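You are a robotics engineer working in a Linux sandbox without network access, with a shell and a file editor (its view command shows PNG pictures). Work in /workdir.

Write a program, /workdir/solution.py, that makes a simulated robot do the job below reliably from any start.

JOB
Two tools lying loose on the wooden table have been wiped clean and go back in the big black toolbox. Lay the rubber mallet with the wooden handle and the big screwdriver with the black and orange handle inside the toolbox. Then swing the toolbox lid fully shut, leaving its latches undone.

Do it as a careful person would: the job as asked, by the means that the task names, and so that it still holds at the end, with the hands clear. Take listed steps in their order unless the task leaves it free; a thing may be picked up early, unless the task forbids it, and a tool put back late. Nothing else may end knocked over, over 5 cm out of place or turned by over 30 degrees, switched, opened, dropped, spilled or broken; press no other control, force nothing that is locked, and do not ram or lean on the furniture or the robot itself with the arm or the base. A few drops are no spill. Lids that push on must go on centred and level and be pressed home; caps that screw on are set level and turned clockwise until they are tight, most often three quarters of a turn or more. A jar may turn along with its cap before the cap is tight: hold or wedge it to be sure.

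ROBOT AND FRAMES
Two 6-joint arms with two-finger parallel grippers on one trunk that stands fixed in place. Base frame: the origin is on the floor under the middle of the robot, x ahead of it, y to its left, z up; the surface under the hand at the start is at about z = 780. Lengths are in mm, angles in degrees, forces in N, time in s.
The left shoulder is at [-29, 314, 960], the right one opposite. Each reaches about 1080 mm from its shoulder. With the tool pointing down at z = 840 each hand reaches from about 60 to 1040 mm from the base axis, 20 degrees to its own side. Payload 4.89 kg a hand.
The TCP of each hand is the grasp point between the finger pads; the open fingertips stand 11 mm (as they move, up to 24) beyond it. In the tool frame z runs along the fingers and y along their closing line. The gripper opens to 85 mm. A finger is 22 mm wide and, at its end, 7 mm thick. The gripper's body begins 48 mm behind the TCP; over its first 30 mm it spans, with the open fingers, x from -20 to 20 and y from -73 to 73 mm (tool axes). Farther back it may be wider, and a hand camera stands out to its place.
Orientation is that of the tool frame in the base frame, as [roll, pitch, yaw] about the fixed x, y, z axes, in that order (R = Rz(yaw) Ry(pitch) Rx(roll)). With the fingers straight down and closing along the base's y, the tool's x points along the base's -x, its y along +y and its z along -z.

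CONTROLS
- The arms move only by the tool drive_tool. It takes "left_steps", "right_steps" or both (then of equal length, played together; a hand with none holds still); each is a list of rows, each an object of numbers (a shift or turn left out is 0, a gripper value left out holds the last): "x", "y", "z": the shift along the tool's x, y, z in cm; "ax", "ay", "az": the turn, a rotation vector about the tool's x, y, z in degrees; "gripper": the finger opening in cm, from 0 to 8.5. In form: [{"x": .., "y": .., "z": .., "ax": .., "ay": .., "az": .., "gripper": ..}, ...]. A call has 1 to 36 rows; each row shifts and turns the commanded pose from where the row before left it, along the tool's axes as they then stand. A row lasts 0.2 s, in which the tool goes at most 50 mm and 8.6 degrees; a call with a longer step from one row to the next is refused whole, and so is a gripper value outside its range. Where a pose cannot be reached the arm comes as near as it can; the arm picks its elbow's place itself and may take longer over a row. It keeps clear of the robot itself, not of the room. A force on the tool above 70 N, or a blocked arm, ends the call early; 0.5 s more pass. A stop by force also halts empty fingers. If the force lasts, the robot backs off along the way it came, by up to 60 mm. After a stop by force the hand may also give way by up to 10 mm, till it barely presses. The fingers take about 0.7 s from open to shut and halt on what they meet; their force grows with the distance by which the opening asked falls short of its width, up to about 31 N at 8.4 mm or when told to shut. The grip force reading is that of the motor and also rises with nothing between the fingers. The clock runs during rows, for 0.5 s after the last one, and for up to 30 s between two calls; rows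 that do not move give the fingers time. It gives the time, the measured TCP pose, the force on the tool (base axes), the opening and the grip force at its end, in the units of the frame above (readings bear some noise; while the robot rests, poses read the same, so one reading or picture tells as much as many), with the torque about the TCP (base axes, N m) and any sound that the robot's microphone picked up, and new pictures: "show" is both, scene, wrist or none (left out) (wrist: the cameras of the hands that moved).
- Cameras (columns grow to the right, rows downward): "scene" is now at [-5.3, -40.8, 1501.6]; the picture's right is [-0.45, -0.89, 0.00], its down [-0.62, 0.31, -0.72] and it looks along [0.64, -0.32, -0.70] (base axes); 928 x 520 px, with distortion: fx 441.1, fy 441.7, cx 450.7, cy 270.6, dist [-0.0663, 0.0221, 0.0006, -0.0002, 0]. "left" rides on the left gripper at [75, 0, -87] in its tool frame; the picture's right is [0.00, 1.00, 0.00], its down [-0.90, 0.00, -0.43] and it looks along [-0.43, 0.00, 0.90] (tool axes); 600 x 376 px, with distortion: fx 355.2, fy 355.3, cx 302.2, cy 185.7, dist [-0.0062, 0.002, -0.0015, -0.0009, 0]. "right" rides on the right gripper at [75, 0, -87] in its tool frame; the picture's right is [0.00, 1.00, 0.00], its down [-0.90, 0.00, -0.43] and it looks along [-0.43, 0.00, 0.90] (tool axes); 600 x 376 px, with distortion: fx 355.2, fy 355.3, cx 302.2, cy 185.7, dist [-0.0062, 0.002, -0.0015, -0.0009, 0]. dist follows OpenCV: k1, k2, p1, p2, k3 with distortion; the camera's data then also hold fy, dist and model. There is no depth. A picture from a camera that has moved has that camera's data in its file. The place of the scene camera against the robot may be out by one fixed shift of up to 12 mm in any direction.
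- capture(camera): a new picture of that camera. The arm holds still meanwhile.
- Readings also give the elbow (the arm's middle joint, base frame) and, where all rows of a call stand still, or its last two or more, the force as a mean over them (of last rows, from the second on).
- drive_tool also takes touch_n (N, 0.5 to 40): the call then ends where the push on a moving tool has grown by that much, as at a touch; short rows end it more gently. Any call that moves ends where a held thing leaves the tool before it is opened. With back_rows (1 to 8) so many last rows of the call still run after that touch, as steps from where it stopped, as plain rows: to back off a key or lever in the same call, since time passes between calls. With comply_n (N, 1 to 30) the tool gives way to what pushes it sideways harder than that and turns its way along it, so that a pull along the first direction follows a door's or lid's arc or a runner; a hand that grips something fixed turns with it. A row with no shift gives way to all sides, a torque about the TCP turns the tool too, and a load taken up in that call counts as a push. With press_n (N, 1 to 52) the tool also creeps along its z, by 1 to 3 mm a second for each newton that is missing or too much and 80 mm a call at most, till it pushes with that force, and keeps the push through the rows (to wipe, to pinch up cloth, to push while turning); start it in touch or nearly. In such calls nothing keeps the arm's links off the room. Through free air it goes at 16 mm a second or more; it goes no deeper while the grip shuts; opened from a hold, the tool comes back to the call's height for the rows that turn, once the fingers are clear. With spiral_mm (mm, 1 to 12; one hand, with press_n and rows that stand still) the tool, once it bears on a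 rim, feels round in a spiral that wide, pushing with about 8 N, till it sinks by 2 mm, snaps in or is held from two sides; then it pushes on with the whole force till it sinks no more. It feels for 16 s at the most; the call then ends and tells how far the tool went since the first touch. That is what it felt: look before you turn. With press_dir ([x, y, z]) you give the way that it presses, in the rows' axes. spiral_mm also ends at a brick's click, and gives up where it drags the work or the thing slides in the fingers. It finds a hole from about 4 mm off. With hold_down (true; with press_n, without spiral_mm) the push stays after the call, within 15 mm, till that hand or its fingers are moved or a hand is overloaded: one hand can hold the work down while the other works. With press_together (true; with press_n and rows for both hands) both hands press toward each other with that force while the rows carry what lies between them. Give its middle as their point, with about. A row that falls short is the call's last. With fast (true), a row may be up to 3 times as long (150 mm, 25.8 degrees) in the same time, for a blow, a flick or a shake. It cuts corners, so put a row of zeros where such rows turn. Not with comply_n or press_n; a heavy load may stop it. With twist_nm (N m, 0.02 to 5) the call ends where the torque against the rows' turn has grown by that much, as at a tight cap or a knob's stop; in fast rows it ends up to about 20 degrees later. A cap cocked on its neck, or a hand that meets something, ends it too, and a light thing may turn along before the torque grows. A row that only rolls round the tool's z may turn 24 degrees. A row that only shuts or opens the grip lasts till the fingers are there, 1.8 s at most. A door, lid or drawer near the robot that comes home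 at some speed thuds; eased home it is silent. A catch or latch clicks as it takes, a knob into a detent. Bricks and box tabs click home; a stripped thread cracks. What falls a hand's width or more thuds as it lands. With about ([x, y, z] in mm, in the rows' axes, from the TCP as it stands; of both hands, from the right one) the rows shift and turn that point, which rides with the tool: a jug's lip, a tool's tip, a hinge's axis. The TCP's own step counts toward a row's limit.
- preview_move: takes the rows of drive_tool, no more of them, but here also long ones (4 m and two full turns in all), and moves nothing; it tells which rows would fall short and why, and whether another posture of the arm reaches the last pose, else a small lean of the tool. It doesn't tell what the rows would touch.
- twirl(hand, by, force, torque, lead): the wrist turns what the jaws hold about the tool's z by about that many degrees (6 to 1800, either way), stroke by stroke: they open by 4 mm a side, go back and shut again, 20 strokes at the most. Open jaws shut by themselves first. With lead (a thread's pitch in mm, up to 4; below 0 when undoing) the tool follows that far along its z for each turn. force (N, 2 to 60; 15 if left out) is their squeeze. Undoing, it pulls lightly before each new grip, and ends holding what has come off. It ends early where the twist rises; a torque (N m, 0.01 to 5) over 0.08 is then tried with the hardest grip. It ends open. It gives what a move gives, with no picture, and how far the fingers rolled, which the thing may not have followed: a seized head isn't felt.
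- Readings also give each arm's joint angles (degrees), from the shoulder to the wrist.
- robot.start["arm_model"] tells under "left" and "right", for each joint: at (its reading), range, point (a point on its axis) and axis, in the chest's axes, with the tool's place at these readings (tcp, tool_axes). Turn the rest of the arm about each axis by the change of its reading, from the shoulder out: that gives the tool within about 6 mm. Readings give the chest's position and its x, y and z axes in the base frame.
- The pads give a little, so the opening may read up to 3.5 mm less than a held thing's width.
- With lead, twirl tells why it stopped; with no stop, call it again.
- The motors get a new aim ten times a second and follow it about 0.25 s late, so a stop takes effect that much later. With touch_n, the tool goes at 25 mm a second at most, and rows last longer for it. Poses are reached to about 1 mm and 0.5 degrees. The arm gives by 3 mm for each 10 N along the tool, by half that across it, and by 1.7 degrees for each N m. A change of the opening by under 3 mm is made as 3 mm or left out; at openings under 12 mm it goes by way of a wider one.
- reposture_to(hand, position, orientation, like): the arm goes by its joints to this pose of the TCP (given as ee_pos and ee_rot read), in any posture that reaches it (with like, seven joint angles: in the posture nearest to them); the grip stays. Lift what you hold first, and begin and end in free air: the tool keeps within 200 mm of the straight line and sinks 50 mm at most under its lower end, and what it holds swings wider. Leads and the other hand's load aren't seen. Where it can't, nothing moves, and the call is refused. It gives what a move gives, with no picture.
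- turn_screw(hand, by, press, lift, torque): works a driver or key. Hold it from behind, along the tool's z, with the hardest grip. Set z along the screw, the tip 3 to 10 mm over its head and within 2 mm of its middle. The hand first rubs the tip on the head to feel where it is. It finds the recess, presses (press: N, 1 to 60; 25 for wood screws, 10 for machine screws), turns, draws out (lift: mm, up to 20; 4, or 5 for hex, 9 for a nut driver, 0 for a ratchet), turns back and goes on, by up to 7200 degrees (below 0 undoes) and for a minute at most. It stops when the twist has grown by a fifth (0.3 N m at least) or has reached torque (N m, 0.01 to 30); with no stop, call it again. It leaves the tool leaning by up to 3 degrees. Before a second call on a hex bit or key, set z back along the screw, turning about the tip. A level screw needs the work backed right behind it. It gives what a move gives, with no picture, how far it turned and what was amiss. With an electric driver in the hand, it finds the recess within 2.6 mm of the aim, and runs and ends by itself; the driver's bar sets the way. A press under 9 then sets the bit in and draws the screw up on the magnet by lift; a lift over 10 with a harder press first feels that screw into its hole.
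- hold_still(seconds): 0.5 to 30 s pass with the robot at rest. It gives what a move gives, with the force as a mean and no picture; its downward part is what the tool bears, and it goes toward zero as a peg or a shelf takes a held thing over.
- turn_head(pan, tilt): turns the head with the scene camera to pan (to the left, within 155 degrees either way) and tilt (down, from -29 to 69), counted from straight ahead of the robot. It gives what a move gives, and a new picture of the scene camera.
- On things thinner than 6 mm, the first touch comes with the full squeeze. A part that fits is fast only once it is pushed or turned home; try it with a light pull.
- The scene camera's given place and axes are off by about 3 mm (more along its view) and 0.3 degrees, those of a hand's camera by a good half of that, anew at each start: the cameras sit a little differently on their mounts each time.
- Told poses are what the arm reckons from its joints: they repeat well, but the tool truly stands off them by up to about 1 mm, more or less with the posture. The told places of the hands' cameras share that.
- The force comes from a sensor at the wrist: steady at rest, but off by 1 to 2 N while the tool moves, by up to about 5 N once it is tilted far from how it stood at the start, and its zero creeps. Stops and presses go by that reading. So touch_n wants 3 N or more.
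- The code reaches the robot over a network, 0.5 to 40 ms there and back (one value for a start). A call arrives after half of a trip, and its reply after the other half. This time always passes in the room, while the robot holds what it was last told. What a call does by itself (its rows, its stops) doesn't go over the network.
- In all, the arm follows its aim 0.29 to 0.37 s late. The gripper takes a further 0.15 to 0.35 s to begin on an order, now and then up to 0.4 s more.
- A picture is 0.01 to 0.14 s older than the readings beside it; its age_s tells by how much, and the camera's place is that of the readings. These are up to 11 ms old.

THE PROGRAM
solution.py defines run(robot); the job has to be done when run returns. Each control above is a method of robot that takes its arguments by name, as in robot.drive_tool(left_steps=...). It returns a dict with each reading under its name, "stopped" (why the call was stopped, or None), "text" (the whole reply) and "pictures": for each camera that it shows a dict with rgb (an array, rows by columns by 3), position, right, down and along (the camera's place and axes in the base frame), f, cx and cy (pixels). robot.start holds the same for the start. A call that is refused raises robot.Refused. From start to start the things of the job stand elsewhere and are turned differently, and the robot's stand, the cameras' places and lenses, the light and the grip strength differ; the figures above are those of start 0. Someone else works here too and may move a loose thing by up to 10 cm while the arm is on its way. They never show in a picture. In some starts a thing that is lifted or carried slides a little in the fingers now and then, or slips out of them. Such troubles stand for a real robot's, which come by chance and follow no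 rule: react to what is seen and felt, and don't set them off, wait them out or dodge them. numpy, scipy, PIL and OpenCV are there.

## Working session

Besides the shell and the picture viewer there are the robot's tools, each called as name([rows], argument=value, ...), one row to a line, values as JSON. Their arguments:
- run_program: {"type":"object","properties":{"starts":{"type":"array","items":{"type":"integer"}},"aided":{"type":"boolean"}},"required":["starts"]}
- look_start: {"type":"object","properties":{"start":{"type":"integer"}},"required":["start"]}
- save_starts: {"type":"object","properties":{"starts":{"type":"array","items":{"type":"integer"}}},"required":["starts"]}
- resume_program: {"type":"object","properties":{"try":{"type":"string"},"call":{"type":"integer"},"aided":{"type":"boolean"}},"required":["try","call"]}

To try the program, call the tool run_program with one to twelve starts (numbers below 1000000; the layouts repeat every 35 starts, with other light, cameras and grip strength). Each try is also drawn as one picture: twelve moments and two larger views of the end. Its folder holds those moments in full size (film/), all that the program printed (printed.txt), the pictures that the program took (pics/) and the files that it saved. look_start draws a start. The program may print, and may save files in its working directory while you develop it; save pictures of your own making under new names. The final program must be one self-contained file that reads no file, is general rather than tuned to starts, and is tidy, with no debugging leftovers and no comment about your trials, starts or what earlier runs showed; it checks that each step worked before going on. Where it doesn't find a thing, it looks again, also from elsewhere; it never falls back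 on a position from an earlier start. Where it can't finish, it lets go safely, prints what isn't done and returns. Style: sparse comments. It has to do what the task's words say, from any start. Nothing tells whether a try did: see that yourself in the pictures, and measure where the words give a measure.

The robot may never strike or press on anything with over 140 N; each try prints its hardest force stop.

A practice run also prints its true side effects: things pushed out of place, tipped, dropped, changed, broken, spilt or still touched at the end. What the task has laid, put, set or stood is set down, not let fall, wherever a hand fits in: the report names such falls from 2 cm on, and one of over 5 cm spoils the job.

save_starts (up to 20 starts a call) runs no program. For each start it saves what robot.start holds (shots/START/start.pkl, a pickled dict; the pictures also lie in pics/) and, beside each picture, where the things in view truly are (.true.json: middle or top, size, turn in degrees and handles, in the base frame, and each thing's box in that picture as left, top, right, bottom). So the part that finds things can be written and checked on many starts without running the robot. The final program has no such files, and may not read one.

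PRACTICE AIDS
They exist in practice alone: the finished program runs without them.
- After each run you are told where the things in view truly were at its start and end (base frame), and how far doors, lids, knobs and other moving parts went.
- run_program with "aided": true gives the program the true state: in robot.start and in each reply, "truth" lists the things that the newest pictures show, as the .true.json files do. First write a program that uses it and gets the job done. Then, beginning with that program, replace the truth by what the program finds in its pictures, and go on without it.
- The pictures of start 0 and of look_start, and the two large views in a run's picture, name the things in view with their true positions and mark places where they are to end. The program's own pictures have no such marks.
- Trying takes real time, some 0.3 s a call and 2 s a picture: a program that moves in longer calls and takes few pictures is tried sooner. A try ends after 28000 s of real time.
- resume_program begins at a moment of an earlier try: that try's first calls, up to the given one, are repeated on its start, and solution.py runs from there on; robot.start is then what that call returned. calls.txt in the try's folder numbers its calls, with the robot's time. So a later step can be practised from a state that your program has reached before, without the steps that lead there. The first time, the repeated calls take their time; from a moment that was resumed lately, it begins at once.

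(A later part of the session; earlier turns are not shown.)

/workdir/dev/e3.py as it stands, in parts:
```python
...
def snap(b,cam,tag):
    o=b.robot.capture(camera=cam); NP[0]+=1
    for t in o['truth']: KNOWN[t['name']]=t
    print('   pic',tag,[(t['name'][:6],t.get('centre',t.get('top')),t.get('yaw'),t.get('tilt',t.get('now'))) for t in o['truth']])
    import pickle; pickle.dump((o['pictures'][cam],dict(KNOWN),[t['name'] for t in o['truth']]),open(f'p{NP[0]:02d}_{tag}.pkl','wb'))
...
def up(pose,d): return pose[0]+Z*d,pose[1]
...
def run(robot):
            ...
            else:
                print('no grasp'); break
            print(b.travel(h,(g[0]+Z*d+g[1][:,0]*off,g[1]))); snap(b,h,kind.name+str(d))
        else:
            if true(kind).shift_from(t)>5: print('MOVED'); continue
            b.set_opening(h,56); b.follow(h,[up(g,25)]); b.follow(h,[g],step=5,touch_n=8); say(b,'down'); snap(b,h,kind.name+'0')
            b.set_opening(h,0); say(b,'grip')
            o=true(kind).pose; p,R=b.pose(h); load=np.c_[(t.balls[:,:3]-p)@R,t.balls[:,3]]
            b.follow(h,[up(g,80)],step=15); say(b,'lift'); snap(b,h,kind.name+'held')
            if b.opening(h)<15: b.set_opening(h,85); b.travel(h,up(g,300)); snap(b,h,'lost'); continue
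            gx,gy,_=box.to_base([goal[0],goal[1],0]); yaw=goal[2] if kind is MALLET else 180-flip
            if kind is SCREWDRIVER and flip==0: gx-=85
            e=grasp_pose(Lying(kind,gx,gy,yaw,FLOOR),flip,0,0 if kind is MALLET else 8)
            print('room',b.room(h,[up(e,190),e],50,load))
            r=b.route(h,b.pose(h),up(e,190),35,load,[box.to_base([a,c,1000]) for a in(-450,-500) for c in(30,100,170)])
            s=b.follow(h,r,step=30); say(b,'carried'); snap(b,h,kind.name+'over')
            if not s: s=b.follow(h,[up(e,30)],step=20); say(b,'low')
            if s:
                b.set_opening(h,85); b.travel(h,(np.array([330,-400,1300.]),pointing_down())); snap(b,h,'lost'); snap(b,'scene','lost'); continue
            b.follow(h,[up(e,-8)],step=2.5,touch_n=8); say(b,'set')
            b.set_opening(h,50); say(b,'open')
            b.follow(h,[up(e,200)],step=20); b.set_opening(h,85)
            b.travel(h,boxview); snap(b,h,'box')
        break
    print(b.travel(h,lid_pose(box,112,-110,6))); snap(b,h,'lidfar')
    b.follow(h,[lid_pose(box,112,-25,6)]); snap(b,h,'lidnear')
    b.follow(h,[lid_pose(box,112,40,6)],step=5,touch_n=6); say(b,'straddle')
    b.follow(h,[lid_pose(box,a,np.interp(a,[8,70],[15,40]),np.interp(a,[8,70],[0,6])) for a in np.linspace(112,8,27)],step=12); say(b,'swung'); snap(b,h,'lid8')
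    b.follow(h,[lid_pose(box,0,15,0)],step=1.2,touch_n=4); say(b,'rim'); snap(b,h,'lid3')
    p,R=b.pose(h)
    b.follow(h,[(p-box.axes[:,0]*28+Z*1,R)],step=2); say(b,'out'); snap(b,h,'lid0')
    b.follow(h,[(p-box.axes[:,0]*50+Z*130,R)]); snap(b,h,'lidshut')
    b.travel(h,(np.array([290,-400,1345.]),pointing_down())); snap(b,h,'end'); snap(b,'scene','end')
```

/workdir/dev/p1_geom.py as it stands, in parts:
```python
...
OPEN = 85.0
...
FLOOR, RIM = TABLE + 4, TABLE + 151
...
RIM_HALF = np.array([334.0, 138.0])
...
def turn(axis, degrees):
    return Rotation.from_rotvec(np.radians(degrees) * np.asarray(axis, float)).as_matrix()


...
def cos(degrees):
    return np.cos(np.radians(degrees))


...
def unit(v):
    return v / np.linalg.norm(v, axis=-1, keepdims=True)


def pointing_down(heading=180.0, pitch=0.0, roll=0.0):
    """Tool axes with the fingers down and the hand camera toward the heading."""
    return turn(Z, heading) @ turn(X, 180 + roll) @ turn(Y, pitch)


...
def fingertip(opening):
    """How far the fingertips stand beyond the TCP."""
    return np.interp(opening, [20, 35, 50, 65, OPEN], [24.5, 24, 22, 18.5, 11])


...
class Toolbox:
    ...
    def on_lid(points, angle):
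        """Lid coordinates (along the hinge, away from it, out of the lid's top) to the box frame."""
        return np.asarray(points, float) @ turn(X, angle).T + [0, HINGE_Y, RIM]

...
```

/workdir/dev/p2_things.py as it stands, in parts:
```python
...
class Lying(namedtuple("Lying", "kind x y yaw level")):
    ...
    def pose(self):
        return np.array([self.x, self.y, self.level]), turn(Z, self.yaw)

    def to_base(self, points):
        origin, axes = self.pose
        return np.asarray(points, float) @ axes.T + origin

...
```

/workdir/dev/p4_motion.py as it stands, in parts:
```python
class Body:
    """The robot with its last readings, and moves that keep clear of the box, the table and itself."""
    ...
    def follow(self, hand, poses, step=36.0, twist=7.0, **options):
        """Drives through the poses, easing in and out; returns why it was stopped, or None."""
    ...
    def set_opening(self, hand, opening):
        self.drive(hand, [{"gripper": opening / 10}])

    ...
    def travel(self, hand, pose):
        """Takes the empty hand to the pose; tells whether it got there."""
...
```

View /workdir/v/a.png

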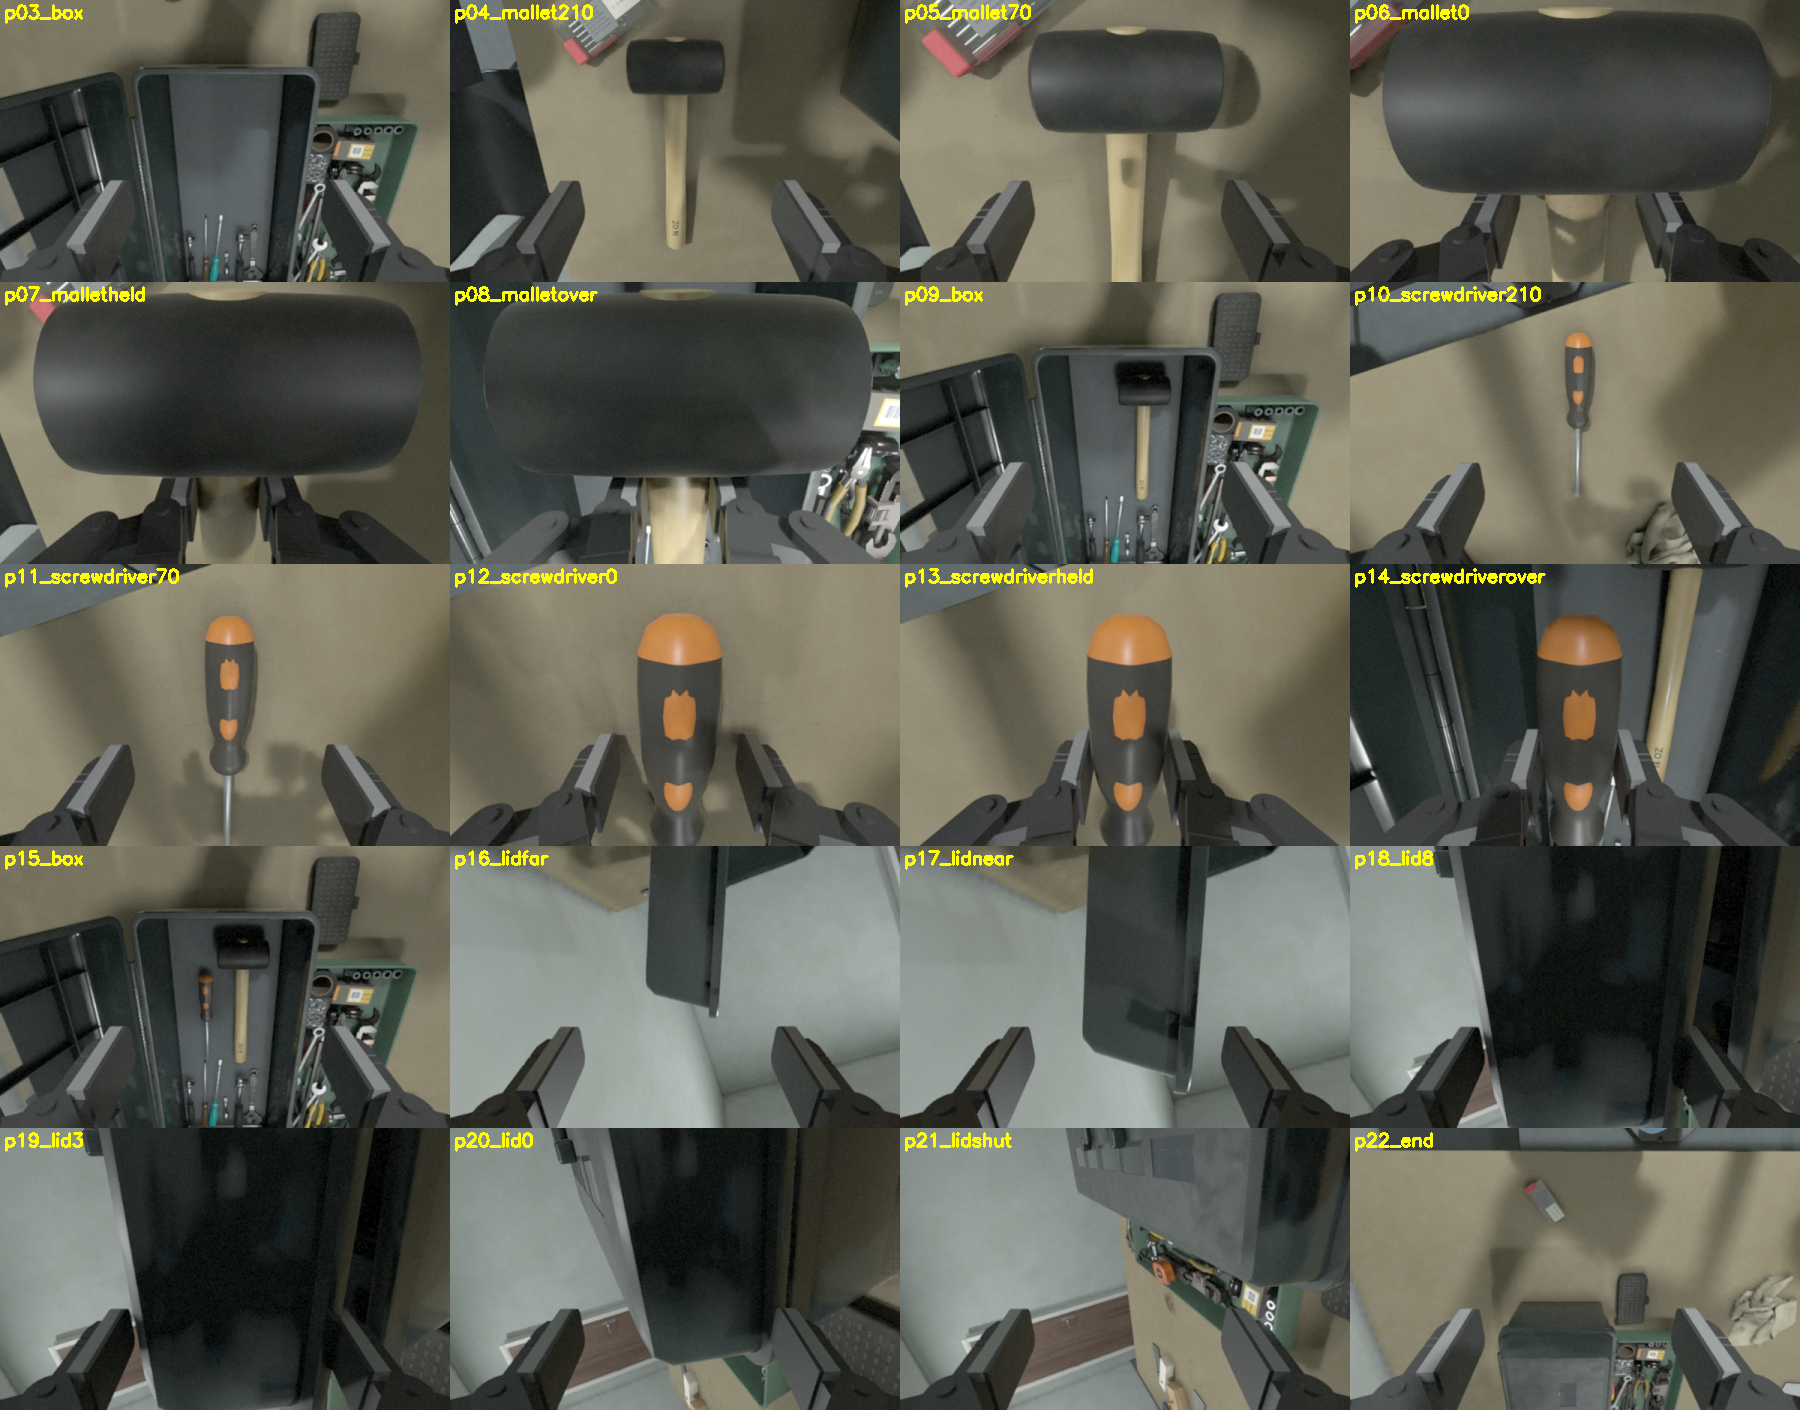

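```bash
cd /workdir; grep -nE " (99|10[0-9])\.[0-9] s" runs/004_start0/calls.txt; cat > dev/e4.py <<'E'


def say(b,tag,h='right'):
    L=b.readings
    print(tag,'t',L['time_s'],L[h+'_ee_pos'],L[h+'_ee_rot'],'F',L[h+'_ft_force'],'T',L[h+'_ft_torque'],'STOP' if L['stopped'] else '',[l for l in L['text'].split('\n') if 'heard' in l.lower()])
def lid(b):
    o=b.robot.capture(camera='right')
    print('      ',[(t.get('now'),t.get('top')) for t in o['truth'] if t['name'] in('toolbox lid','toolbox')])
def lid_pose(box,angle,depth,slack,dip=22):
    edge=box.to_base(box.on_lid([-RIM_HALF[0],230,0],angle))
    z=box.axes@turn(Y,dip)@X
    n=box.axes@turn(X,angle)@Z
    x=unit(np.cross(-n,z)); y=np.cross(z,x)
    return edge-(OPEN/2-slack)*y+(depth-fingertip(OPEN))*z,np.stack([x,y,z],1)
def mk(robot):
    b=Body.__new__(Body); b.robot=robot; b.readings=robot.hold_still(seconds=0.5); return b
E
cat > dev/e4a.py <<'E'
def run(robot):
    b=mk(robot); h='right'; box=Toolbox(950,-446,0)
    say(b,'0')
    for a in (6,5,4,3.5,3,2.6,2.2):
        b.follow(h,[lid_pose(box,a,15,0)],step=2); say(b,str(a)); lid(b)
        if b.readings['right_ft_force'][2]>3: break
    for d in(12,9,6,4,2,0,-2,-5):
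        p,R=lid_pose(box,a+0.2,15,0)
        b.follow(h,[(p-X*(15-d)*cos(22),R)],step=1); say(b,'d'+str(d)); lid(b)
E
cat dev/p1_geom.py dev/p2_things.py dev/p4_motion.py dev/e4.py dev/e4a.py > solution.py
```

```text
53:53 99.3 s drive_tool
54:54 101.0 s drive_tool
55:55 101.0 s capture
56:56 103.4 s drive_tool
57:57 103.5 s capture
58:58 107.5 s drive_tool
59:59 107.6 s capture
60:60 109.5 s drive_tool
61:61 109.5 s capture
```

resume_program(try="004_start0", call=54, aided=true)

```text
start 0: the program ran to its end; ended at 128 s after 31 calls; force stops 0; side effects: toolbox lid is still touched; toolbox is still touched; picture: runs/005_start0/film.png
truly, at the start (base frame, mm): rubber mallet middle [430.0, -649.0, 802.0], turned 90.0 degrees; toolbox top [950.0, -446.0, 784.0], turned 90.0 degrees; black and orange flat screwdriver middle [385.0, 48.0, 792.0], turned -17.0 degrees; toolbox lid middle [950.0, -693.0, 1046.0], turned to 112.0 degrees (shut 0.0, open 112.0)
truly, at the end (base frame, mm): rubber mallet middle [830.0, -410.0, 806.0], turned -179.0 degrees; black and orange flat screwdriver middle [871.0, -488.0, 797.0], turned -1.0 degrees; toolbox lid middle [935.0, -447.0, 990.0], turned to 3.0 degrees (shut 0.0, open 112.0); chair-end toolbox latch middle [730.0, -295.0, 873.0], turned to 165.0 degrees (shut 0.0, open 165.0); bit case lid middle [622.0, -245.0, 803.0], turned to -0.0 degrees (shut 0.0, open 100.0); ribbed bit case middle [622.0, -244.0, 789.0], turned 92.0 degrees; bit case clasp middle [621.0, -202.0, 797.0], turned to 0.0 degrees (shut 0.0, open 85.0); cloth tape roll middle [778.0, -253.0, 809.0], turned 90.0 degrees; cable clip bag middle [842.0, -259.0, 834.0], turned 179.0 degrees; 8 mm chrome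 socket middle [762.0, -179.0, 807.0], turned 92.0 degrees; 9 mm chrome socket middle [761.0, -158.0, 807.0], turned 92.0 degrees; screw box middle [853.0, -254.0, 802.0], turned -180.0 degrees; 10 mm chrome socket middle [760.0, -137.0, 807.0], turned 92.0 degrees; rivet box middle [813.0, -171.0, 797.0], turned 85.0 degrees; 11 mm chrome socket middle [759.0, -116.0, 807.0], turned 92.0 degrees; carrying handle middle [935.0, -487.0, 1019.0], turned to -0.0 degrees (shut 0.0, open 90.0)
truly, parts that move: toolbox lid turns from 0 (shut) to 112 (open) degrees: 112 at the start, 3 to 112 on the way, 3 at the end; chair-end toolbox latch turns from 0 (shut) to 165 (open) degrees: 165 at the start, 165 to 165 on the way, 165 at the end; bit case lid turns from 0 (shut) to 100 (open) degrees: -0 at the start, -0 to -0 on the way, -0 at the end; bit case clasp turns from 0 (shut) to 85 (open) degrees: 0 at the start, 0 to 0 on the way, 0 at the end; combination pliers arm turns from 0 (shut) to 38 (open) degrees: 0 at the start, 0 to 0 on the way, 0 at the end; carrying handle turns from 0 (shut) to 90 (open) degrees: -0 at the start, -0 to -0 on the way, -0 at the end
0 t 102.0 [635.9, -370.0, 999.1] [-112.2, 8.0, -93.4] F [1.2, -2.1, -5.9] T [0.01, -0.24, 0.33]  []
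6 t 103.9 [635.6, -367.5, 992.8] [-112.4, 6.0, -92.5] F [0.7, -1.0, -4.9] T [0.06, -0.12, 0.3]  []
       [(None, [950.0, -445.0, 784.0]), (6.1, None)]
5 t 105.7 [635.4, -366.0, 988.6] [-112.0, 5.0, -91.8] F [0.0, -1.4, -3.9] T [0.08, -0.01, 0.36]  []
       [(None, [950.0, -445.0, 784.0]), (5.0, None)]
4 t 107.2 [635.6, -364.9, 985.0] [-112.2, 3.8, -91.7] F [-0.8, -2.9, -4.9] T [-0.06, -0.09, 0.3]  []
       [(None, [950.0, -445.0, 784.0]), (4.1, None)]
3.5 t 108.7 [635.4, -363.9, 983.1] [-111.7, 3.4, -91.6] F [0.1, -3.5, -4.6] T [-0.05, -0.11, 0.33]  []
       [(None, [950.0, -445.0, 784.0]), (3.6, None)]
3 t 110.3 [635.6, -363.2, 981.8] [-112.1, 3.4, -91.1] F [0.9, -1.3, 0.9] T [0.05, -0.03, 0.33]  []
       [(None, [950.0, -445.0, 784.0]), (3.3, None)]
2.6 t 111.8 [635.2, -362.4, 979.9] [-112.3, 2.5, -91.1] F [-0.6, 2.2, 2.7] T [0.26, 0.03, 0.26]  []
       [(None, [950.0, -445.0, 784.0]), (3.2, None)]
2.2 t 113.3 [635.1, -362.7, 979.1] [-112.2, 2.5, -91.1] F [-1.7, 3.4, 6.5] T [0.26, -0.02, 0.25]  []
       [(None, [950.0, -445.0, 784.0]), (3.2, None)]
d12 t 115.0 [634.7, -362.6, 979.2] [-111.6, 2.6, -90.8] F [2.9, 4.0, 8.0] T [0.47, 0.01, 0.17]  []
       [(None, [950.0, -446.0, 784.0]), (3.2, None)]
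d9 t 117.2 [632.8, -363.4, 979.4] [-111.2, 2.5, -90.9] F [12.0, 3.5, 9.0] T [0.47, -0.38, 0.14]  []
       [(None, [950.0, -446.0, 784.0]), (3.2, None)]
d6 t 119.5 [628.2, -364.8, 979.2] [-111.4, 2.2, -90.9] F [15.8, -0.8, 14.4] T [0.48, -0.62, 0.2]  []
       [(None, [946.0, -446.0, 784.0]), (3.1, None)]
d4 t 121.4 [624.5, -364.0, 978.9] [-111.5, 2.2, -90.9] F [14.4, -4.9, 13.2] T [0.33, -0.82, 0.3]  []
       [(None, [942.0, -445.0, 784.0]), (3.1, None)]
d2 t 123.0 [624.1, -363.9, 979.1] [-111.8, 2.1, -90.9] F [14.8, -7.5, 13.1] T [0.27, -0.97, 0.35]  []
       [(None, [942.0, -445.0, 784.0]), (3.1, None)]
d0 t 124.7 [622.1, -363.0, 979.1] [-112.1, 2.2, -90.8] F [15.7, -5.5, 14.2] T [0.2, -1.12, 0.49]  []
       [(None, [940.0, -445.0, 784.0]), (3.0, None)]
d-2 t 126.4 [620.3, -362.6, 978.7] [-112.1, 2.1, -91.0] F [16.7, -4.9, 14.9] T [-0.03, -0.81, 0.54]  []
       [(None, [938.0, -444.0, 784.0]), (3.0, None)]
d-5 t 128.3 [617.4, -362.4, 978.6] [-112.2, 2.3, -90.7] F [17.7, -3.3, 16.3] T [-0.15, -0.62, 0.48]  []
       [(None, [935.0, -444.0, 784.0]), (3.0, None)]
```

```bash
cd /workdir; d=$(ls -d runs/* | tail -1); echo $d; head -14 $d/printed.txt | cut -c1-200
```

```text
runs/005_start0
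0 t 102.0 [635.9, -370.0, 999.1] [-112.2, 8.0, -93.4] F [1.2, -2.1, -5.9] T [0.01, -0.24, 0.33]  []
6 t 103.9 [635.6, -367.5, 992.8] [-112.4, 6.0, -92.5] F [0.7, -1.0, -4.9] T [0.06, -0.12, 0.3]  []
       [(None, [950.0, -445.0, 784.0]), (6.1, None)]
5 t 105.7 [635.4, -366.0, 988.6] [-112.0, 5.0, -91.8] F [0.0, -1.4, -3.9] T [0.08, -0.01, 0.36]  []
       [(None, [950.0, -445.0, 784.0]), (5.0, None)]
4 t 107.2 [635.6, -364.9, 985.0] [-112.2, 3.8, -91.7] F [-0.8, -2.9, -4.9] T [-0.06, -0.09, 0.3]  []
       [(None, [950.0, -445.0, 784.0]), (4.1, None)]
3.5 t 108.7 [635.4, -363.9, 983.1] [-111.7, 3.4, -91.6] F [0.1, -3.5, -4.6] T [-0.05, -0.11, 0.33]  []
       [(None, [950.0, -445.0, 784.0]), (3.6, None)]
3 t 110.3 [635.6, -363.2, 981.8] [-112.1, 3.4, -91.1] F [0.9, -1.3, 0.9] T [0.05, -0.03, 0.33]  []
       [(None, [950.0, -445.0, 784.0]), (3.3, None)]
2.6 t 111.8 [635.2, -362.4, 979.9] [-112.3, 2.5, -91.1] F [-0.6, 2.2, 2.7] T [0.26, 0.03, 0.26]  []
       [(None, [950.0, -445.0, 784.0]), (3.2, None)]
2.2 t 113.3 [635.1, -362.7, 979.1] [-112.2, 2.5, -91.1] F [-1.7, 3.4, 6.5] T [0.26, -0.02, 0.25]  []
```

```bash
cd /workdir; cat > dev/e4a.py <<'E'
def run(robot):
    b=mk(robot); h='right'; box=Toolbox(950,-446,0)
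    for a,d in ((5,10),(3.4,7),(2.8,5),(2.4,3.5),(2.0,2),(1.6,1),(1.2,0),(0.8,-1),(0.4,-2),(0,-3),(0,-6)):
        b.follow(h,[lid_pose(box,a,d,0,22)],step=1.5); say(b,str((a,d))); lid(b)
E
cat dev/p1_geom.py dev/p2_things.py dev/p4_motion.py dev/e4.py dev/e4a.py > solution.py
```

```text
(no output)
```

resume_program(try="004_start0", call=54, aided=true)

```text
start 0: the program ran to its end; ended at 121 s after 23 calls; force stops 0; side effects: none; picture: runs/006_start0/film.png
truly, at the start (base frame, mm): rubber mallet middle [430.0, -649.0, 802.0], turned 90.0 degrees; toolbox top [950.0, -446.0, 784.0], turned 90.0 degrees; black and orange flat screwdriver middle [385.0, 48.0, 792.0], turned -17.0 degrees; toolbox lid middle [950.0, -693.0, 1046.0], turned to 112.0 degrees (shut 0.0, open 112.0)
truly, at the end (base frame, mm): toolbox lid middle [950.0, -445.0, 983.0], turned to -0.0 degrees (shut 0.0, open 112.0); chair-end toolbox latch middle [745.0, -295.0, 873.0], turned to 165.0 degrees (shut 0.0, open 165.0); bit case lid middle [622.0, -245.0, 803.0], turned to -0.0 degrees (shut 0.0, open 100.0); ribbed bit case middle [622.0, -244.0, 789.0], turned 92.0 degrees; bit case clasp middle [621.0, -202.0, 797.0], turned to 0.0 degrees (shut 0.0, open 85.0); cloth tape roll middle [778.0, -253.0, 809.0], turned 90.0 degrees; cable clip bag middle [842.0, -259.0, 834.0], turned 179.0 degrees; 8 mm chrome socket middle [762.0, -179.0, 807.0], turned 92.0 degrees; 9 mm chrome socket middle [761.0, -158.0, 807.0], turned 92.0 degrees; screw box middle [853.0, -254.0, 802.0], turned -180.0 degrees; 10 mm chrome socket middle [760.0, -137.0, 807.0], turned 92.0 degrees; rivet box middle [813.0, -171.0, 797.0], turned 85.0 degrees; 11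 mm chrome socket middle [759.0, -116.0, 807.0], turned 92.0 degrees; drill box middle [352.0, -475.0, 788.0], turned 34.0 degrees; 12 mm chrome socket middle [759.0, -95.0, 807.0], turned 92.0 degrees; 19 mm impact socket middle [875.0, -203.0, 797.0], turned -175.0 degrees
truly, parts that move: toolbox lid turns from 0 (shut) to 112 (open) degrees: 112 at the start, -0 to 112 on the way, -0 at the end; chair-end toolbox latch turns from 0 (shut) to 165 (open) degrees: 165 at the start, 165 to 165 on the way, 165 at the end; bit case lid turns from 0 (shut) to 100 (open) degrees: -0 at the start, -0 to -0 on the way, -0 at the end; bit case clasp turns from 0 (shut) to 85 (open) degrees: 0 at the start, 0 to 0 on the way, 0 at the end; carrying handle turns from 0 (shut) to 90 (open) degrees: -0 at the start, -0 to -0 on the way, -0 at the end
(5, 10) t 104.7 [631.0, -366.4, 990.8] [-112.3, 5.1, -91.7] F [1.7, -1.0, -5.4] T [0.06, -0.15, 0.3]  []
       [(5.1, None)]
(3.4, 7) t 107.0 [627.8, -363.7, 985.6] [-111.9, 3.3, -91.8] F [0.4, -1.9, -5.2] T [0.02, -0.19, 0.32]  []
       [(3.4, None)]
(2.8, 5) t 108.6 [626.6, -363.8, 983.9] [-112.0, 2.8, -90.9] F [1.5, 0.0, -4.6] T [0.09, -0.12, 0.22]  []
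       [(2.9, None)]
(2.4, 3.5) t 110.1 [625.9, -363.3, 982.4] [-112.1, 2.2, -91.0] F [1.7, -1.8, -4.5] T [0.03, -0.1, 0.31]  []
       [(2.5, None)]
(2.0, 2) t 111.6 [623.6, -362.3, 981.7] [-112.1, 2.1, -91.0] F [1.0, -2.4, -4.3] T [-0.01, -0.09, 0.29]  []
       [(2.1, None)]
(1.6, 1) t 112.9 [621.6, -362.5, 981.5] [-111.8, 1.6, -90.5] F [0.9, -1.1, -0.8] T [0.1, -0.09, 0.21]  ['heard: thud']
       [(-0.0, None)]
(1.2, 0) t 114.5 [621.9, -361.6, 979.3] [-112.1, 1.2, -90.5] F [-0.1, -1.5, -1.1] T [0.06, -0.11, 0.23]  []
       [(-0.0, None)]
(0.8, -1) t 116.0 [621.0, -362.1, 978.0] [-112.0, 1.2, -90.5] F [0.8, -1.6, -1.1] T [0.11, -0.13, 0.31]  []
       [(-0.0, None)]
(0.4, -2) t 117.5 [619.8, -361.2, 976.9] [-112.0, 0.1, -90.0] F [0.5, -1.9, -0.8] T [0.11, -0.11, 0.34]  []
       [(-0.0, None)]
(0, -3) t 119.0 [619.1, -360.8, 975.9] [-112.0, 0.1, -90.0] F [0.7, -1.9, -1.1] T [0.11, -0.13, 0.33]  []
       [(-0.0, None)]
(0, -6) t 120.8 [616.1, -360.6, 977.0] [-112.0, 0.1, -90.0] F [1.3, -1.6, -1.1] T [0.09, -0.11, 0.28]  []
       [(-0.0, None)]
```

```bash
cd /workdir; python3 - <<'E'
s=open('dev/e3.py').read()
s=s.replace("""print('   pic',tag,[(t['name'][:6],t.get('centre',t.get('top')),t.get('yaw'),t.get('tilt',t.get('now'))) for t in o['truth']])""",
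"""log('   pic',tag,[(t['name'][:6],t.get('centre',t.get('top')),t.get('yaw'),t.get('tilt',t.get('now'))) for t in o['truth'] if t['name'][:6] in('rubber','black ','toolbo')])""")
s=s.replace("print(","log(")
s="\ndef log(*a):\n    with open('log.txt','a') as f: print(*a,file=f)\n"+s
a=s.index("    b.follow(h,[lid_pose(box,0,15,0)]"); e=s.index("    b.travel(h,(np.array([290,-400,1345.]),pointing_down())); snap(b,h,'end')")
s=s[:a]+"""    b.follow(h,[lid_pose(box,a,d,0) for a,d in((5,12),(3.6,8),(2.7,3),(2.7,-8))],step=2); say(b,'out')
    p,R=b.pose(h)
    b.follow(h,[(p-box.axes[:,0]*30+Z*130,R)]); snap(b,h,'lidshut')
    top=(box.to_base([-265,55,RIM+72+24.5]),pointing_down())
    b.set_opening(h,20); b.travel(h,up(top,40)); b.follow(h,[up(top,-8)],step=2.5,touch_n=8); say(b,'press'); b.follow(h,[up(top,80)]); b.set_opening(h,85)
"""+s[e:]
s=s.replace("snap(b,h,'lidnear')","pass").replace("snap(b,h,'lid8')","pass").replace("snap(b,h,kind.name+'held')","pass")
open('dev/e3.py','w').write(s)
E
cat dev/p1_geom.py dev/p2_things.py dev/p4_motion.py dev/e3.py > solution.py
```

```text
(no output)
```

run_program(starts=[1,2,3,4,6,9,11,13], aided=true)

```text
start 1: the program ran to its end; ended at 121 s after 62 calls; force stops 0; side effects: none; picture: runs/007_start1/film.png
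truly, at the start (base frame, mm): rubber mallet middle [380.0, -649.0, 802.0], turned 90.0 degrees; toolbox top [900.0, -446.0, 784.0], turned 90.0 degrees; black and orange flat screwdriver middle [307.0, -150.0, 792.0], turned 13.0 degrees; toolbox lid middle [900.0, -693.0, 1046.0], turned to 112.0 degrees (shut 0.0, open 112.0)
truly, at the end (base frame, mm): rubber mallet middle [794.0, -410.0, 806.0], turned 179.0 degrees; toolbox top [900.0, -446.0, 784.0], turned 90.0 degrees; black and orange flat screwdriver middle [835.0, -487.0, 797.0], turned 0.0 degrees; toolbox lid middle [900.0, -446.0, 983.0], turned to -0.0 degrees (shut 0.0, open 112.0)
truly, parts that move: toolbox lid turns from 0 (shut) to 112 (open) degrees: 112 at the start, -0 to 112 on the way, -0 at the end; chair-end toolbox latch turns from 0 (shut) to 165 (open) degrees: 165 at the start, 165 to 165 on the way, 165 at the end; bit case lid turns from 0 (shut) to 100 (open) degrees: -0 at the start, -0 to -0 on the way, -0 at the end; bit case clasp turns from 0 (shut) to 85 (open) degrees: 0 at the start, 0 to 0 on the way, 0 at the end; combination pliers arm turns from 0 (shut) to 38 (open) degrees: 0 at the start, 0 to 0 on the way, 0 at the end; carrying handle turns from 0 (shut) to 90 (open) degrees: -0 at the start, -0 to -0 on the way, -0 at the end

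start 2: the program crashed; ended at 22 s after 17 calls; force stops 0; side effects: mallet is still touched; picture: runs/007_start2/film.png
truly, at the start (base frame, mm): rubber mallet middle [477.0, -766.0, 802.0], turned 136.0 degrees; toolbox top [900.0, -446.0, 784.0], turned 90.0 degrees; black and orange flat screwdriver middle [424.0, -69.0, 792.0], turned -80.0 degrees; toolbox lid middle [900.0, -693.0, 1046.0], turned to 112.0 degrees (shut 0.0, open 112.0)
truly, at the end (base frame, mm): rubber mallet middle [477.0, -766.0, 882.0], turned 136.0 degrees; toolbox top [900.0, -446.0, 784.0], turned 90.0 degrees; black and orange flat screwdriver middle [424.0, -69.0, 792.0], turned -80.0 degrees; toolbox lid middle [900.0, -693.0, 1046.0], turned to 112.0 degrees (shut 0.0, open 112.0); drill box middle [302.0, -475.0, 788.0], turned 34.0 degrees
truly, parts that move: toolbox lid turns from 0 (shut) to 112 (open) degrees: 112 at the start, 112 to 112 on the way, 112 at the end; chair-end toolbox latch turns from 0 (shut) to 165 (open) degrees: 165 at the start, 165 to 165 on the way, 165 at the end
Traceback (most recent call last):
  File "solution.py", line 412, in run
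    s=b.follow(h,r,step=30); say(b,'carried'); snap(b,h,kind.name+'over')
  File "solution.py", line 311, in follow
    at, length = interpolate([(p, R)] + list(poses), step, twist)
                                        ~~~~^^^^^^^
TypeError: 'NoneType' object is not iterable

start 3: the program ran to its end; ended at 122 s after 62 calls; force stops 0; side effects: none; picture: runs/007_start3/film.png
truly, at the start (base frame, mm): rubber mallet middle [508.0, -455.0, 802.0], turned 89.0 degrees; toolbox top [950.0, -396.0, 784.0], turned 90.0 degrees; black and orange flat screwdriver middle [323.0, -5.0, 792.0], turned 129.0 degrees; toolbox lid middle [950.0, -643.0, 1046.0], turned to 112.0 degrees (shut 0.0, open 112.0)
truly, at the end (base frame, mm): rubber mallet middle [846.0, -362.0, 806.0], turned -180.0 degrees; black and orange flat screwdriver middle [800.0, -439.0, 797.0], turned -179.0 degrees; toolbox lid middle [950.0, -395.0, 983.0], turned to -0.0 degrees (shut 0.0, open 112.0)
truly, parts that move: toolbox lid turns from 0 (shut) to 112 (open) degrees: 112 at the start, -0 to 112 on the way, -0 at the end; chair-end toolbox latch turns from 0 (shut) to 165 (open) degrees: 165 at the start, 165 to 165 on the way, 165 at the end; bit case lid turns from 0 (shut) to 100 (open) degrees: -0 at the start, -0 to -0 on the way, -0 at the end; bit case clasp turns from 0 (shut) to 85 (open) degrees: 0 at the start, 0 to 0 on the way, 0 at the end; combination pliers arm turns from 0 (shut) to 38 (open) degrees: 0 at the start, 0 to 0 on the way, 0 at the end; carrying handle turns from 0 (shut) to 90 (open) degrees: -0 at the start, -0 to -0 on the way, -0 at the end

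start 4: the program ran to its end; ended at 120 s after 63 calls; force stops 0; side effects: none; picture: runs/007_start4/film.png
truly, at the start (base frame, mm): rubber mallet middle [407.0, -699.0, 802.0], turned 81.0 degrees; toolbox top [900.0, -446.0, 784.0], turned 90.0 degrees; black and orange flat screwdriver middle [305.0, -148.0, 792.0], turned 151.0 degrees; toolbox lid middle [900.0, -693.0, 1046.0], turned to 112.0 degrees (shut 0.0, open 112.0)
truly, at the end (base frame, mm): rubber mallet middle [795.0, -412.0, 806.0], turned -180.0 degrees; toolbox top [900.0, -446.0, 784.0], turned 90.0 degrees; black and orange flat screwdriver middle [751.0, -488.0, 797.0], turned -179.0 degrees; toolbox lid middle [900.0, -446.0, 983.0], turned to -0.0 degrees (shut 0.0, open 112.0)
truly, parts that move: toolbox lid turns from 0 (shut) to 112 (open) degrees: 112 at the start, -0 to 112 on the way, -0 at the end; chair-end toolbox latch turns from 0 (shut) to 165 (open) degrees: 165 at the start, 165 to 165 on the way, 165 at the end; bit case lid turns from 0 (shut) to 100 (open) degrees: -0 at the start, -0 to -0 on the way, -0 at the end; bit case clasp turns from 0 (shut) to 85 (open) degrees: 0 at the start, 0 to 0 on the way, 0 at the end; combination pliers arm turns from 0 (shut) to 38 (open) degrees: 0 at the start, 0 to 0 on the way, 0 at the end; carrying handle turns from 0 (shut) to 90 (open) degrees: -0 at the start, -0 to -0 on the way, -0 at the end

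start 6: the program ran to its end; ended at 122 s after 62 calls; force stops 0; side effects: none; picture: runs/007_start6/film.png
truly, at the start (base frame, mm): rubber mallet middle [485.0, -544.0, 802.0], turned 95.0 degrees; toolbox top [900.0, -446.0, 784.0], turned 90.0 degrees; black and orange flat screwdriver middle [393.0, -81.0, 792.0], turned -49.0 degrees; toolbox lid middle [900.0, -693.0, 1046.0], turned to 112.0 degrees (shut 0.0, open 112.0)
truly, at the end (base frame, mm): rubber mallet middle [796.0, -412.0, 806.0], turned -180.0 degrees; toolbox top [900.0, -445.0, 784.0], turned 90.0 degrees; black and orange flat screwdriver middle [836.0, -488.0, 797.0], turned -1.0 degrees; toolbox lid middle [900.0, -445.0, 983.0], turned to -0.0 degrees (shut 0.0, open 112.0)
truly, parts that move: toolbox lid turns from 0 (shut) to 112 (open) degrees: 112 at the start, -0 to 112 on the way, -0 at the end; chair-end toolbox latch turns from 0 (shut) to 165 (open) degrees: 165 at the start, 165 to 165 on the way, 165 at the end; bit case lid turns from 0 (shut) to 100 (open) degrees: -0 at the start, -0 to -0 on the way, -0 at the end; bit case clasp turns from 0 (shut) to 85 (open) degrees: 0 at the start, 0 to 0 on the way, 0 at the end; combination pliers arm turns from 0 (shut) to 38 (open) degrees: 0 at the start, 0 to 0 on the way, 0 at the end; carrying handle turns from 0 (shut) to 90 (open) degrees: -0 at the start, -0 to -0 on the way, -0 at the end

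start 9: the program ran to its end; ended at 119 s after 62 calls; force stops 0; side effects: none; picture: runs/007_start9/film.png
truly, at the start (base frame, mm): rubber mallet middle [380.0, -649.0, 802.0], turned 90.0 degrees; toolbox top [900.0, -446.0, 784.0], turned 90.0 degrees; black and orange flat screwdriver middle [250.0, -232.0, 792.0], turned -69.0 degrees; toolbox lid middle [900.0, -693.0, 1046.0], turned to 112.0 degrees (shut 0.0, open 112.0)
truly, at the end (base frame, mm): rubber mallet middle [796.0, -411.0, 806.0], turned -180.0 degrees; black and orange flat screwdriver middle [835.0, -489.0, 797.0], turned 0.0 degrees; toolbox lid middle [900.0, -446.0, 983.0], turned to -0.0 degrees (shut 0.0, open 112.0)
truly, parts that move: toolbox lid turns from 0 (shut) to 112 (open) degrees: 112 at the start, -0 to 112 on the way, -0 at the end; chair-end toolbox latch turns from 0 (shut) to 165 (open) degrees: 165 at the start, 165 to 165 on the way, 165 at the end; bit case lid turns from 0 (shut) to 100 (open) degrees: -0 at the start, -0 to -0 on the way, -0 at the end; bit case clasp turns from 0 (shut) to 85 (open) degrees: 0 at the start, 0 to 0 on the way, 0 at the end; combination pliers arm turns from 0 (shut) to 38 (open) degrees: 0 at the start, 0 to 0 on the way, 0 at the end; carrying handle turns from 0 (shut) to 90 (open) degrees: -0 at the start, -0 to -0 on the way, -0 at the end

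start 11: the program crashed; ended at 22 s after 17 calls; force stops 0; side effects: mallet is still touched; picture: runs/007_start11/film.png
truly, at the start (base frame, mm): rubber mallet middle [572.0, -806.0, 802.0], turned 130.0 degrees; toolbox top [950.0, -496.0, 784.0], turned 90.0 degrees; black and orange flat screwdriver middle [457.0, -31.0, 792.0], turned 64.0 degrees; toolbox lid middle [950.0, -743.0, 1046.0], turned to 112.0 degrees (shut 0.0, open 112.0)
truly, at the end (base frame, mm): rubber mallet middle [572.0, -806.0, 881.0], turned 130.0 degrees; toolbox top [950.0, -496.0, 784.0], turned 90.0 degrees; black and orange flat screwdriver middle [457.0, -31.0, 792.0], turned 64.0 degrees; toolbox lid middle [950.0, -743.0, 1046.0], turned to 112.0 degrees (shut 0.0, open 112.0); drill box middle [352.0, -525.0, 788.0], turned 34.0 degrees
truly, parts that move: toolbox lid turns from 0 (shut) to 112 (open) degrees: 112 at the start, 112 to 112 on the way, 112 at the end; chair-end toolbox latch turns from 0 (shut) to 165 (open) degrees: 165 at the start, 165 to 165 on the way, 165 at the end
Traceback (most recent call last):
  File "solution.py", line 412, in run
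    s=b.follow(h,r,step=30); say(b,'carried'); snap(b,h,kind.name+'over')
  File "solution.py", line 311, in follow
    at, length = interpolate([(p, R)] + list(poses), step, twist)
                                        ~~~~^^^^^^^
TypeError: 'NoneType' object is not iterable

start 13: the program ran to its end; ended at 122 s after 62 calls; force stops 0; side effects: none; picture: runs/007_start13/film.png
truly, at the start (base frame, mm): rubber mallet middle [501.0, -482.0, 802.0], turned -80.0 degrees; toolbox top [950.0, -396.0, 784.0], turned 90.0 degrees; black and orange flat screwdriver middle [336.0, 87.0, 792.0], turned 99.0 degrees; toolbox lid middle [950.0, -643.0, 1046.0], turned to 112.0 degrees (shut 0.0, open 112.0)
truly, at the end (base frame, mm): rubber mallet middle [842.0, -361.0, 806.0], turned 180.0 degrees; black and orange flat screwdriver middle [885.0, -438.0, 797.0], turned -1.0 degrees; toolbox lid middle [950.0, -395.0, 983.0], turned to -0.0 degrees (shut 0.0, open 112.0)
truly, parts that move: toolbox lid turns from 0 (shut) to 112 (open) degrees: 112 at the start, -0 to 112 on the way, -0 at the end; chair-end toolbox latch turns from 0 (shut) to 165 (open) degrees: 165 at the start, 165 to 165 on the way, 165 at the end; bit case lid turns from 0 (shut) to 100 (open) degrees: -0 at the start, -0 to -0 on the way, -0 at the end; bit case clasp turns from 0 (shut) to 85 (open) degrees: 0 at the start, 0 to 0 on the way, 0 at the end; combination pliers arm turns from 0 (shut) to 38 (open) degrees: 0 at the start, 0 to 0 on the way, 0 at the end; carrying handle turns from 0 (shut) to 90 (open) degrees: -0 at the start, -0 to -0 on the way, -0 at the end
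```

```bash
cd /workdir; for d in runs/007_*; do echo $d $(grep -c MOVED $d/log.txt) $(grep -c lost $d/log.txt) $(grep -E "^False" $d/log.txt | wc -l); grep -E "^(press|set|grip|room)" $d/log.txt | cut -c1-150 | awk '{print "   ",$1,$2,$4,$5,$6,$11,$12,$13,$19,$20}' | tr '\n' ' ' | cut -c1-520; echo; done; grep -hE "(mallet|screwdriver)(0|over)" runs/007_start{1,3,4,6,9,13}/log.txt | sed 's/, (.toolbo[^)]*)//g' | cut -c1-150
```

```text
runs/007_start1 0 0 0
    grip t [380.1, -567.2, 811.8] [-0.1, 0.7, 0.3] 27.4 28.4     room 11.612244897959187             set t [713.0, -412.1, 830.7] [0.3, -0.2, -5.5] 27.4 27.8     grip t [250.8, -163.0, 806.2] [0.4, -0.4, 0.6] 34.6 27.6     room -1.2947408704290524             set t [776.8, -483.9, 812.2] [0.8, -0.4, 0.9] 34.6 27.2     press t [634.4, -391.2, 1027.4] [0.7, -0.5, 0.9] 20.5 0.1 

runs/007_start11 0 0 0
    grip t [518.9, -743.6, 813.1] [0.3, 0.6, 1.3] 27.1 19.9     room 11.612244897959187         

runs/007_start13 0 0 0
    grip t [515.0, -562.4, 812.4] [-1.8, 0.1, 1.0] 27.3 27.2     room 11.612244897959187             set t [762.8, -361.3, 817.2] [-1.2, 0.8, -2.7] 27.3 27.0     grip t [345.4, 29.6, 807.0] [0.0, 0.1, 0.1] 34.4 26.5     room -10.418713933638998             set t [827.4, -435.0, 812.3] [0.1, 0.1, 0.9] 34.4 26.3     press t [685.0, -340.8, 1027.6] [0.2, -0.1, 1.0] 20.4 0.1 

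runs/007_start2 0 0 0
    grip t [417.8, -709.1, 812.3] [-0.1, 0.8, 0.2] 27.3 27.9     room 11.612244897959187         

runs/007_start3 0 0 0
    grip t [509.0, -372.6, 812.1] [-0.1, 0.6, 0.2] 27.2 26.4     room 11.612244897959187             set t [762.9, -362.2, 816.4] [-0.4, 0.5, -4.7] 27.2 26.8     grip t [360.1, -50.2, 806.9] [-0.2, 0.2, 0.1] 34.4 27.3     room -10.954140731377834             set t [857.7, -434.6, 812.1] [0.5, 0.0, 0.7] 34.4 27.1     press t [685.5, -341.0, 1026.7] [-0.1, 0.1, 1.3] 20.4 0.1 

runs/007_start4 0 0 0
    grip t [420.0, -617.5, 812.2] [-0.9, 0.7, 0.0] 27.2 43.7     room 11.612244897959187             set t [712.9, -411.8, 817.0] [0.0, 0.6, -4.5] 27.2 43.8     grip t [355.7, -175.7, 807.1] [0.4, 0.2, 0.3] 34.3 43.9     room -2.4522012602851078             set t [808.5, -483.9, 812.5] [0.5, 0.5, -0.2] 34.3 44.0     press t [634.8, -390.9, 1027.2] [0.2, 0.1, 1.0] 20.1 0.0 

runs/007_start6 0 0 0
    grip t [477.9, -462.9, 811.7] [-1.1, -1.0, -0.1] 27.2 25.5     room 11.612244897959187             set t [714.5, -411.6, 821.1] [-1.2, 1.1, -4.7] 27.5 26.1     grip t [355.1, -37.0, 806.4] [0.9, 0.2, -0.1] 34.6 25.7     room -1.3530345626167843             set t [777.2, -484.4, 812.1] [-0.7, 0.7, 0.5] 34.6 25.3     press t [635.3, -390.6, 1026.8] [0.4, 1.0, 1.2] 19.8 0.0 

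runs/007_start9 0 0 0
    grip t [379.8, -566.7, 813.2] [-0.3, -0.3, 1.9] 27.2 29.1     room 11.612244897959187             set t [713.2, -411.6, 823.8] [-0.2, 0.8, -4.8] 27.5 30.0     grip t [229.4, -178.2, 806.5] [-0.6, -0.1, 1.3] 34.3 29.9     room -1.3981929382465097             set t [776.8, -485.2, 812.1] [0.2, 0.3, 1.5] 34.3 29.5     press t [635.0, -391.2, 1027.1] [-0.2, 0.6, 2.1] 19.7 0.2 

   pic mallet0 [('rubber', [380.0, -649.0, 802.0], 90.0, 4), ('black ', [307.0, -150.0, 792.0], 13.0, 3)]
   pic malletover [('rubber', [795.0, -414.0, 989.0], 180.0, 8), ('black ', [307.0, -150.0, 792.0], 13.0, 3)]
   pic screwdriver0 [('rubber', [794.0, -410.0, 806.0], 179.0, 4), ('black ', [307.0, -150.0, 792.0], 13.0, 3)]
   pic screwdriverover [('rubber', [794.0, -410.0, 806.0], 179.0, 4), ('black ', [834.0, -489.0, 984.0], 0.0, 9)]
   pic mallet0 [('rubber', [508.0, -455.0, 802.0], 89.0, 4), ('black ', [323.0, -5.0, 792.0], 129.0, 3)]
   pic malletover [('rubber', [845.0, -363.0, 996.0], -180.0, 4), ('black ', [323.0, -5.0, 792.0], 129.0, 3)]
   pic screwdriver0 [('rubber', [846.0, -362.0, 806.0], -180.0, 4), ('black ', [323.0, -5.0, 792.0], 129.0, 3)]
   pic screwdriverover [('rubber', [846.0, -362.0, 806.0], -180.0, 4), ('black ', [801.0, -435.0, 988.0], -179.0, 9)]
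   pic mallet0 [('rubber', [407.0, -699.0, 802.0], 81.0, 4), ('black ', [305.0, -148.0, 792.0], 151.0, 3)]
   pic malletover [('rubber', [796.0, -414.0, 995.0], 180.0, 4), ('black ', [305.0, -148.0, 792.0], 151.0, 3)]
   pic screwdriver0 [('rubber', [795.0, -412.0, 806.0], -180.0, 4), ('black ', [305.0, -148.0, 792.0], 151.0, 3)]
   pic screwdriverover [('rubber', [795.0, -412.0, 806.0], -180.0, 4), ('black ', [750.0, -487.0, 986.0], -179.0, 8)]
   pic mallet0 [('rubber', [485.0, -544.0, 802.0], 95.0, 4), ('black ', [393.0, -81.0, 792.0], -49.0, 3)]
   pic malletover [('rubber', [794.0, -414.0, 992.0], 180.0, 2), ('black ', [393.0, -81.0, 792.0], -49.0, 3)]
   pic screwdriver0 [('rubber', [796.0, -412.0, 806.0], -180.0, 4), ('black ', [393.0, -81.0, 792.0], -49.0, 3)]
   pic screwdriverover [('rubber', [796.0, -412.0, 806.0], -180.0, 4), ('black ', [836.0, -487.0, 983.0], -1.0, 7)]
   pic mallet0 [('rubber', [380.0, -649.0, 802.0], 90.0, 4), ('black ', [250.0, -232.0, 792.0], -69.0, 3)]
   pic malletover [('rubber', [795.0, -411.0, 993.0], 180.0, 4), ('black ', [250.0, -232.0, 792.0], -69.0, 3)]
   pic screwdriver0 [('rubber', [796.0, -411.0, 806.0], -180.0, 4), ('black ', [250.0, -232.0, 792.0], -69.0, 3)]
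   pic screwdriverover [('rubber', [796.0, -411.0, 806.0], -180.0, 4), ('black ', [836.0, -486.0, 986.0], -1.0, 8)]
   pic mallet0 [('rubber', [501.0, -482.0, 802.0], -80.0, 4), ('black ', [336.0, 87.0, 792.0], 99.0, 3)]
   pic malletover [('rubber', [842.0, -361.0, 995.0], 180.0, 4), ('black ', [336.0, 87.0, 792.0], 99.0, 3)]
   pic screwdriver0 [('rubber', [842.0, -361.0, 806.0], 180.0, 4), ('black ', [336.0, 87.0, 792.0], 99.0, 3)]
   pic screwdriverover [('rubber', [842.0, -361.0, 806.0], 180.0, 4), ('black ', [884.0, -437.0, 987.0], 0.0, 8)]
```

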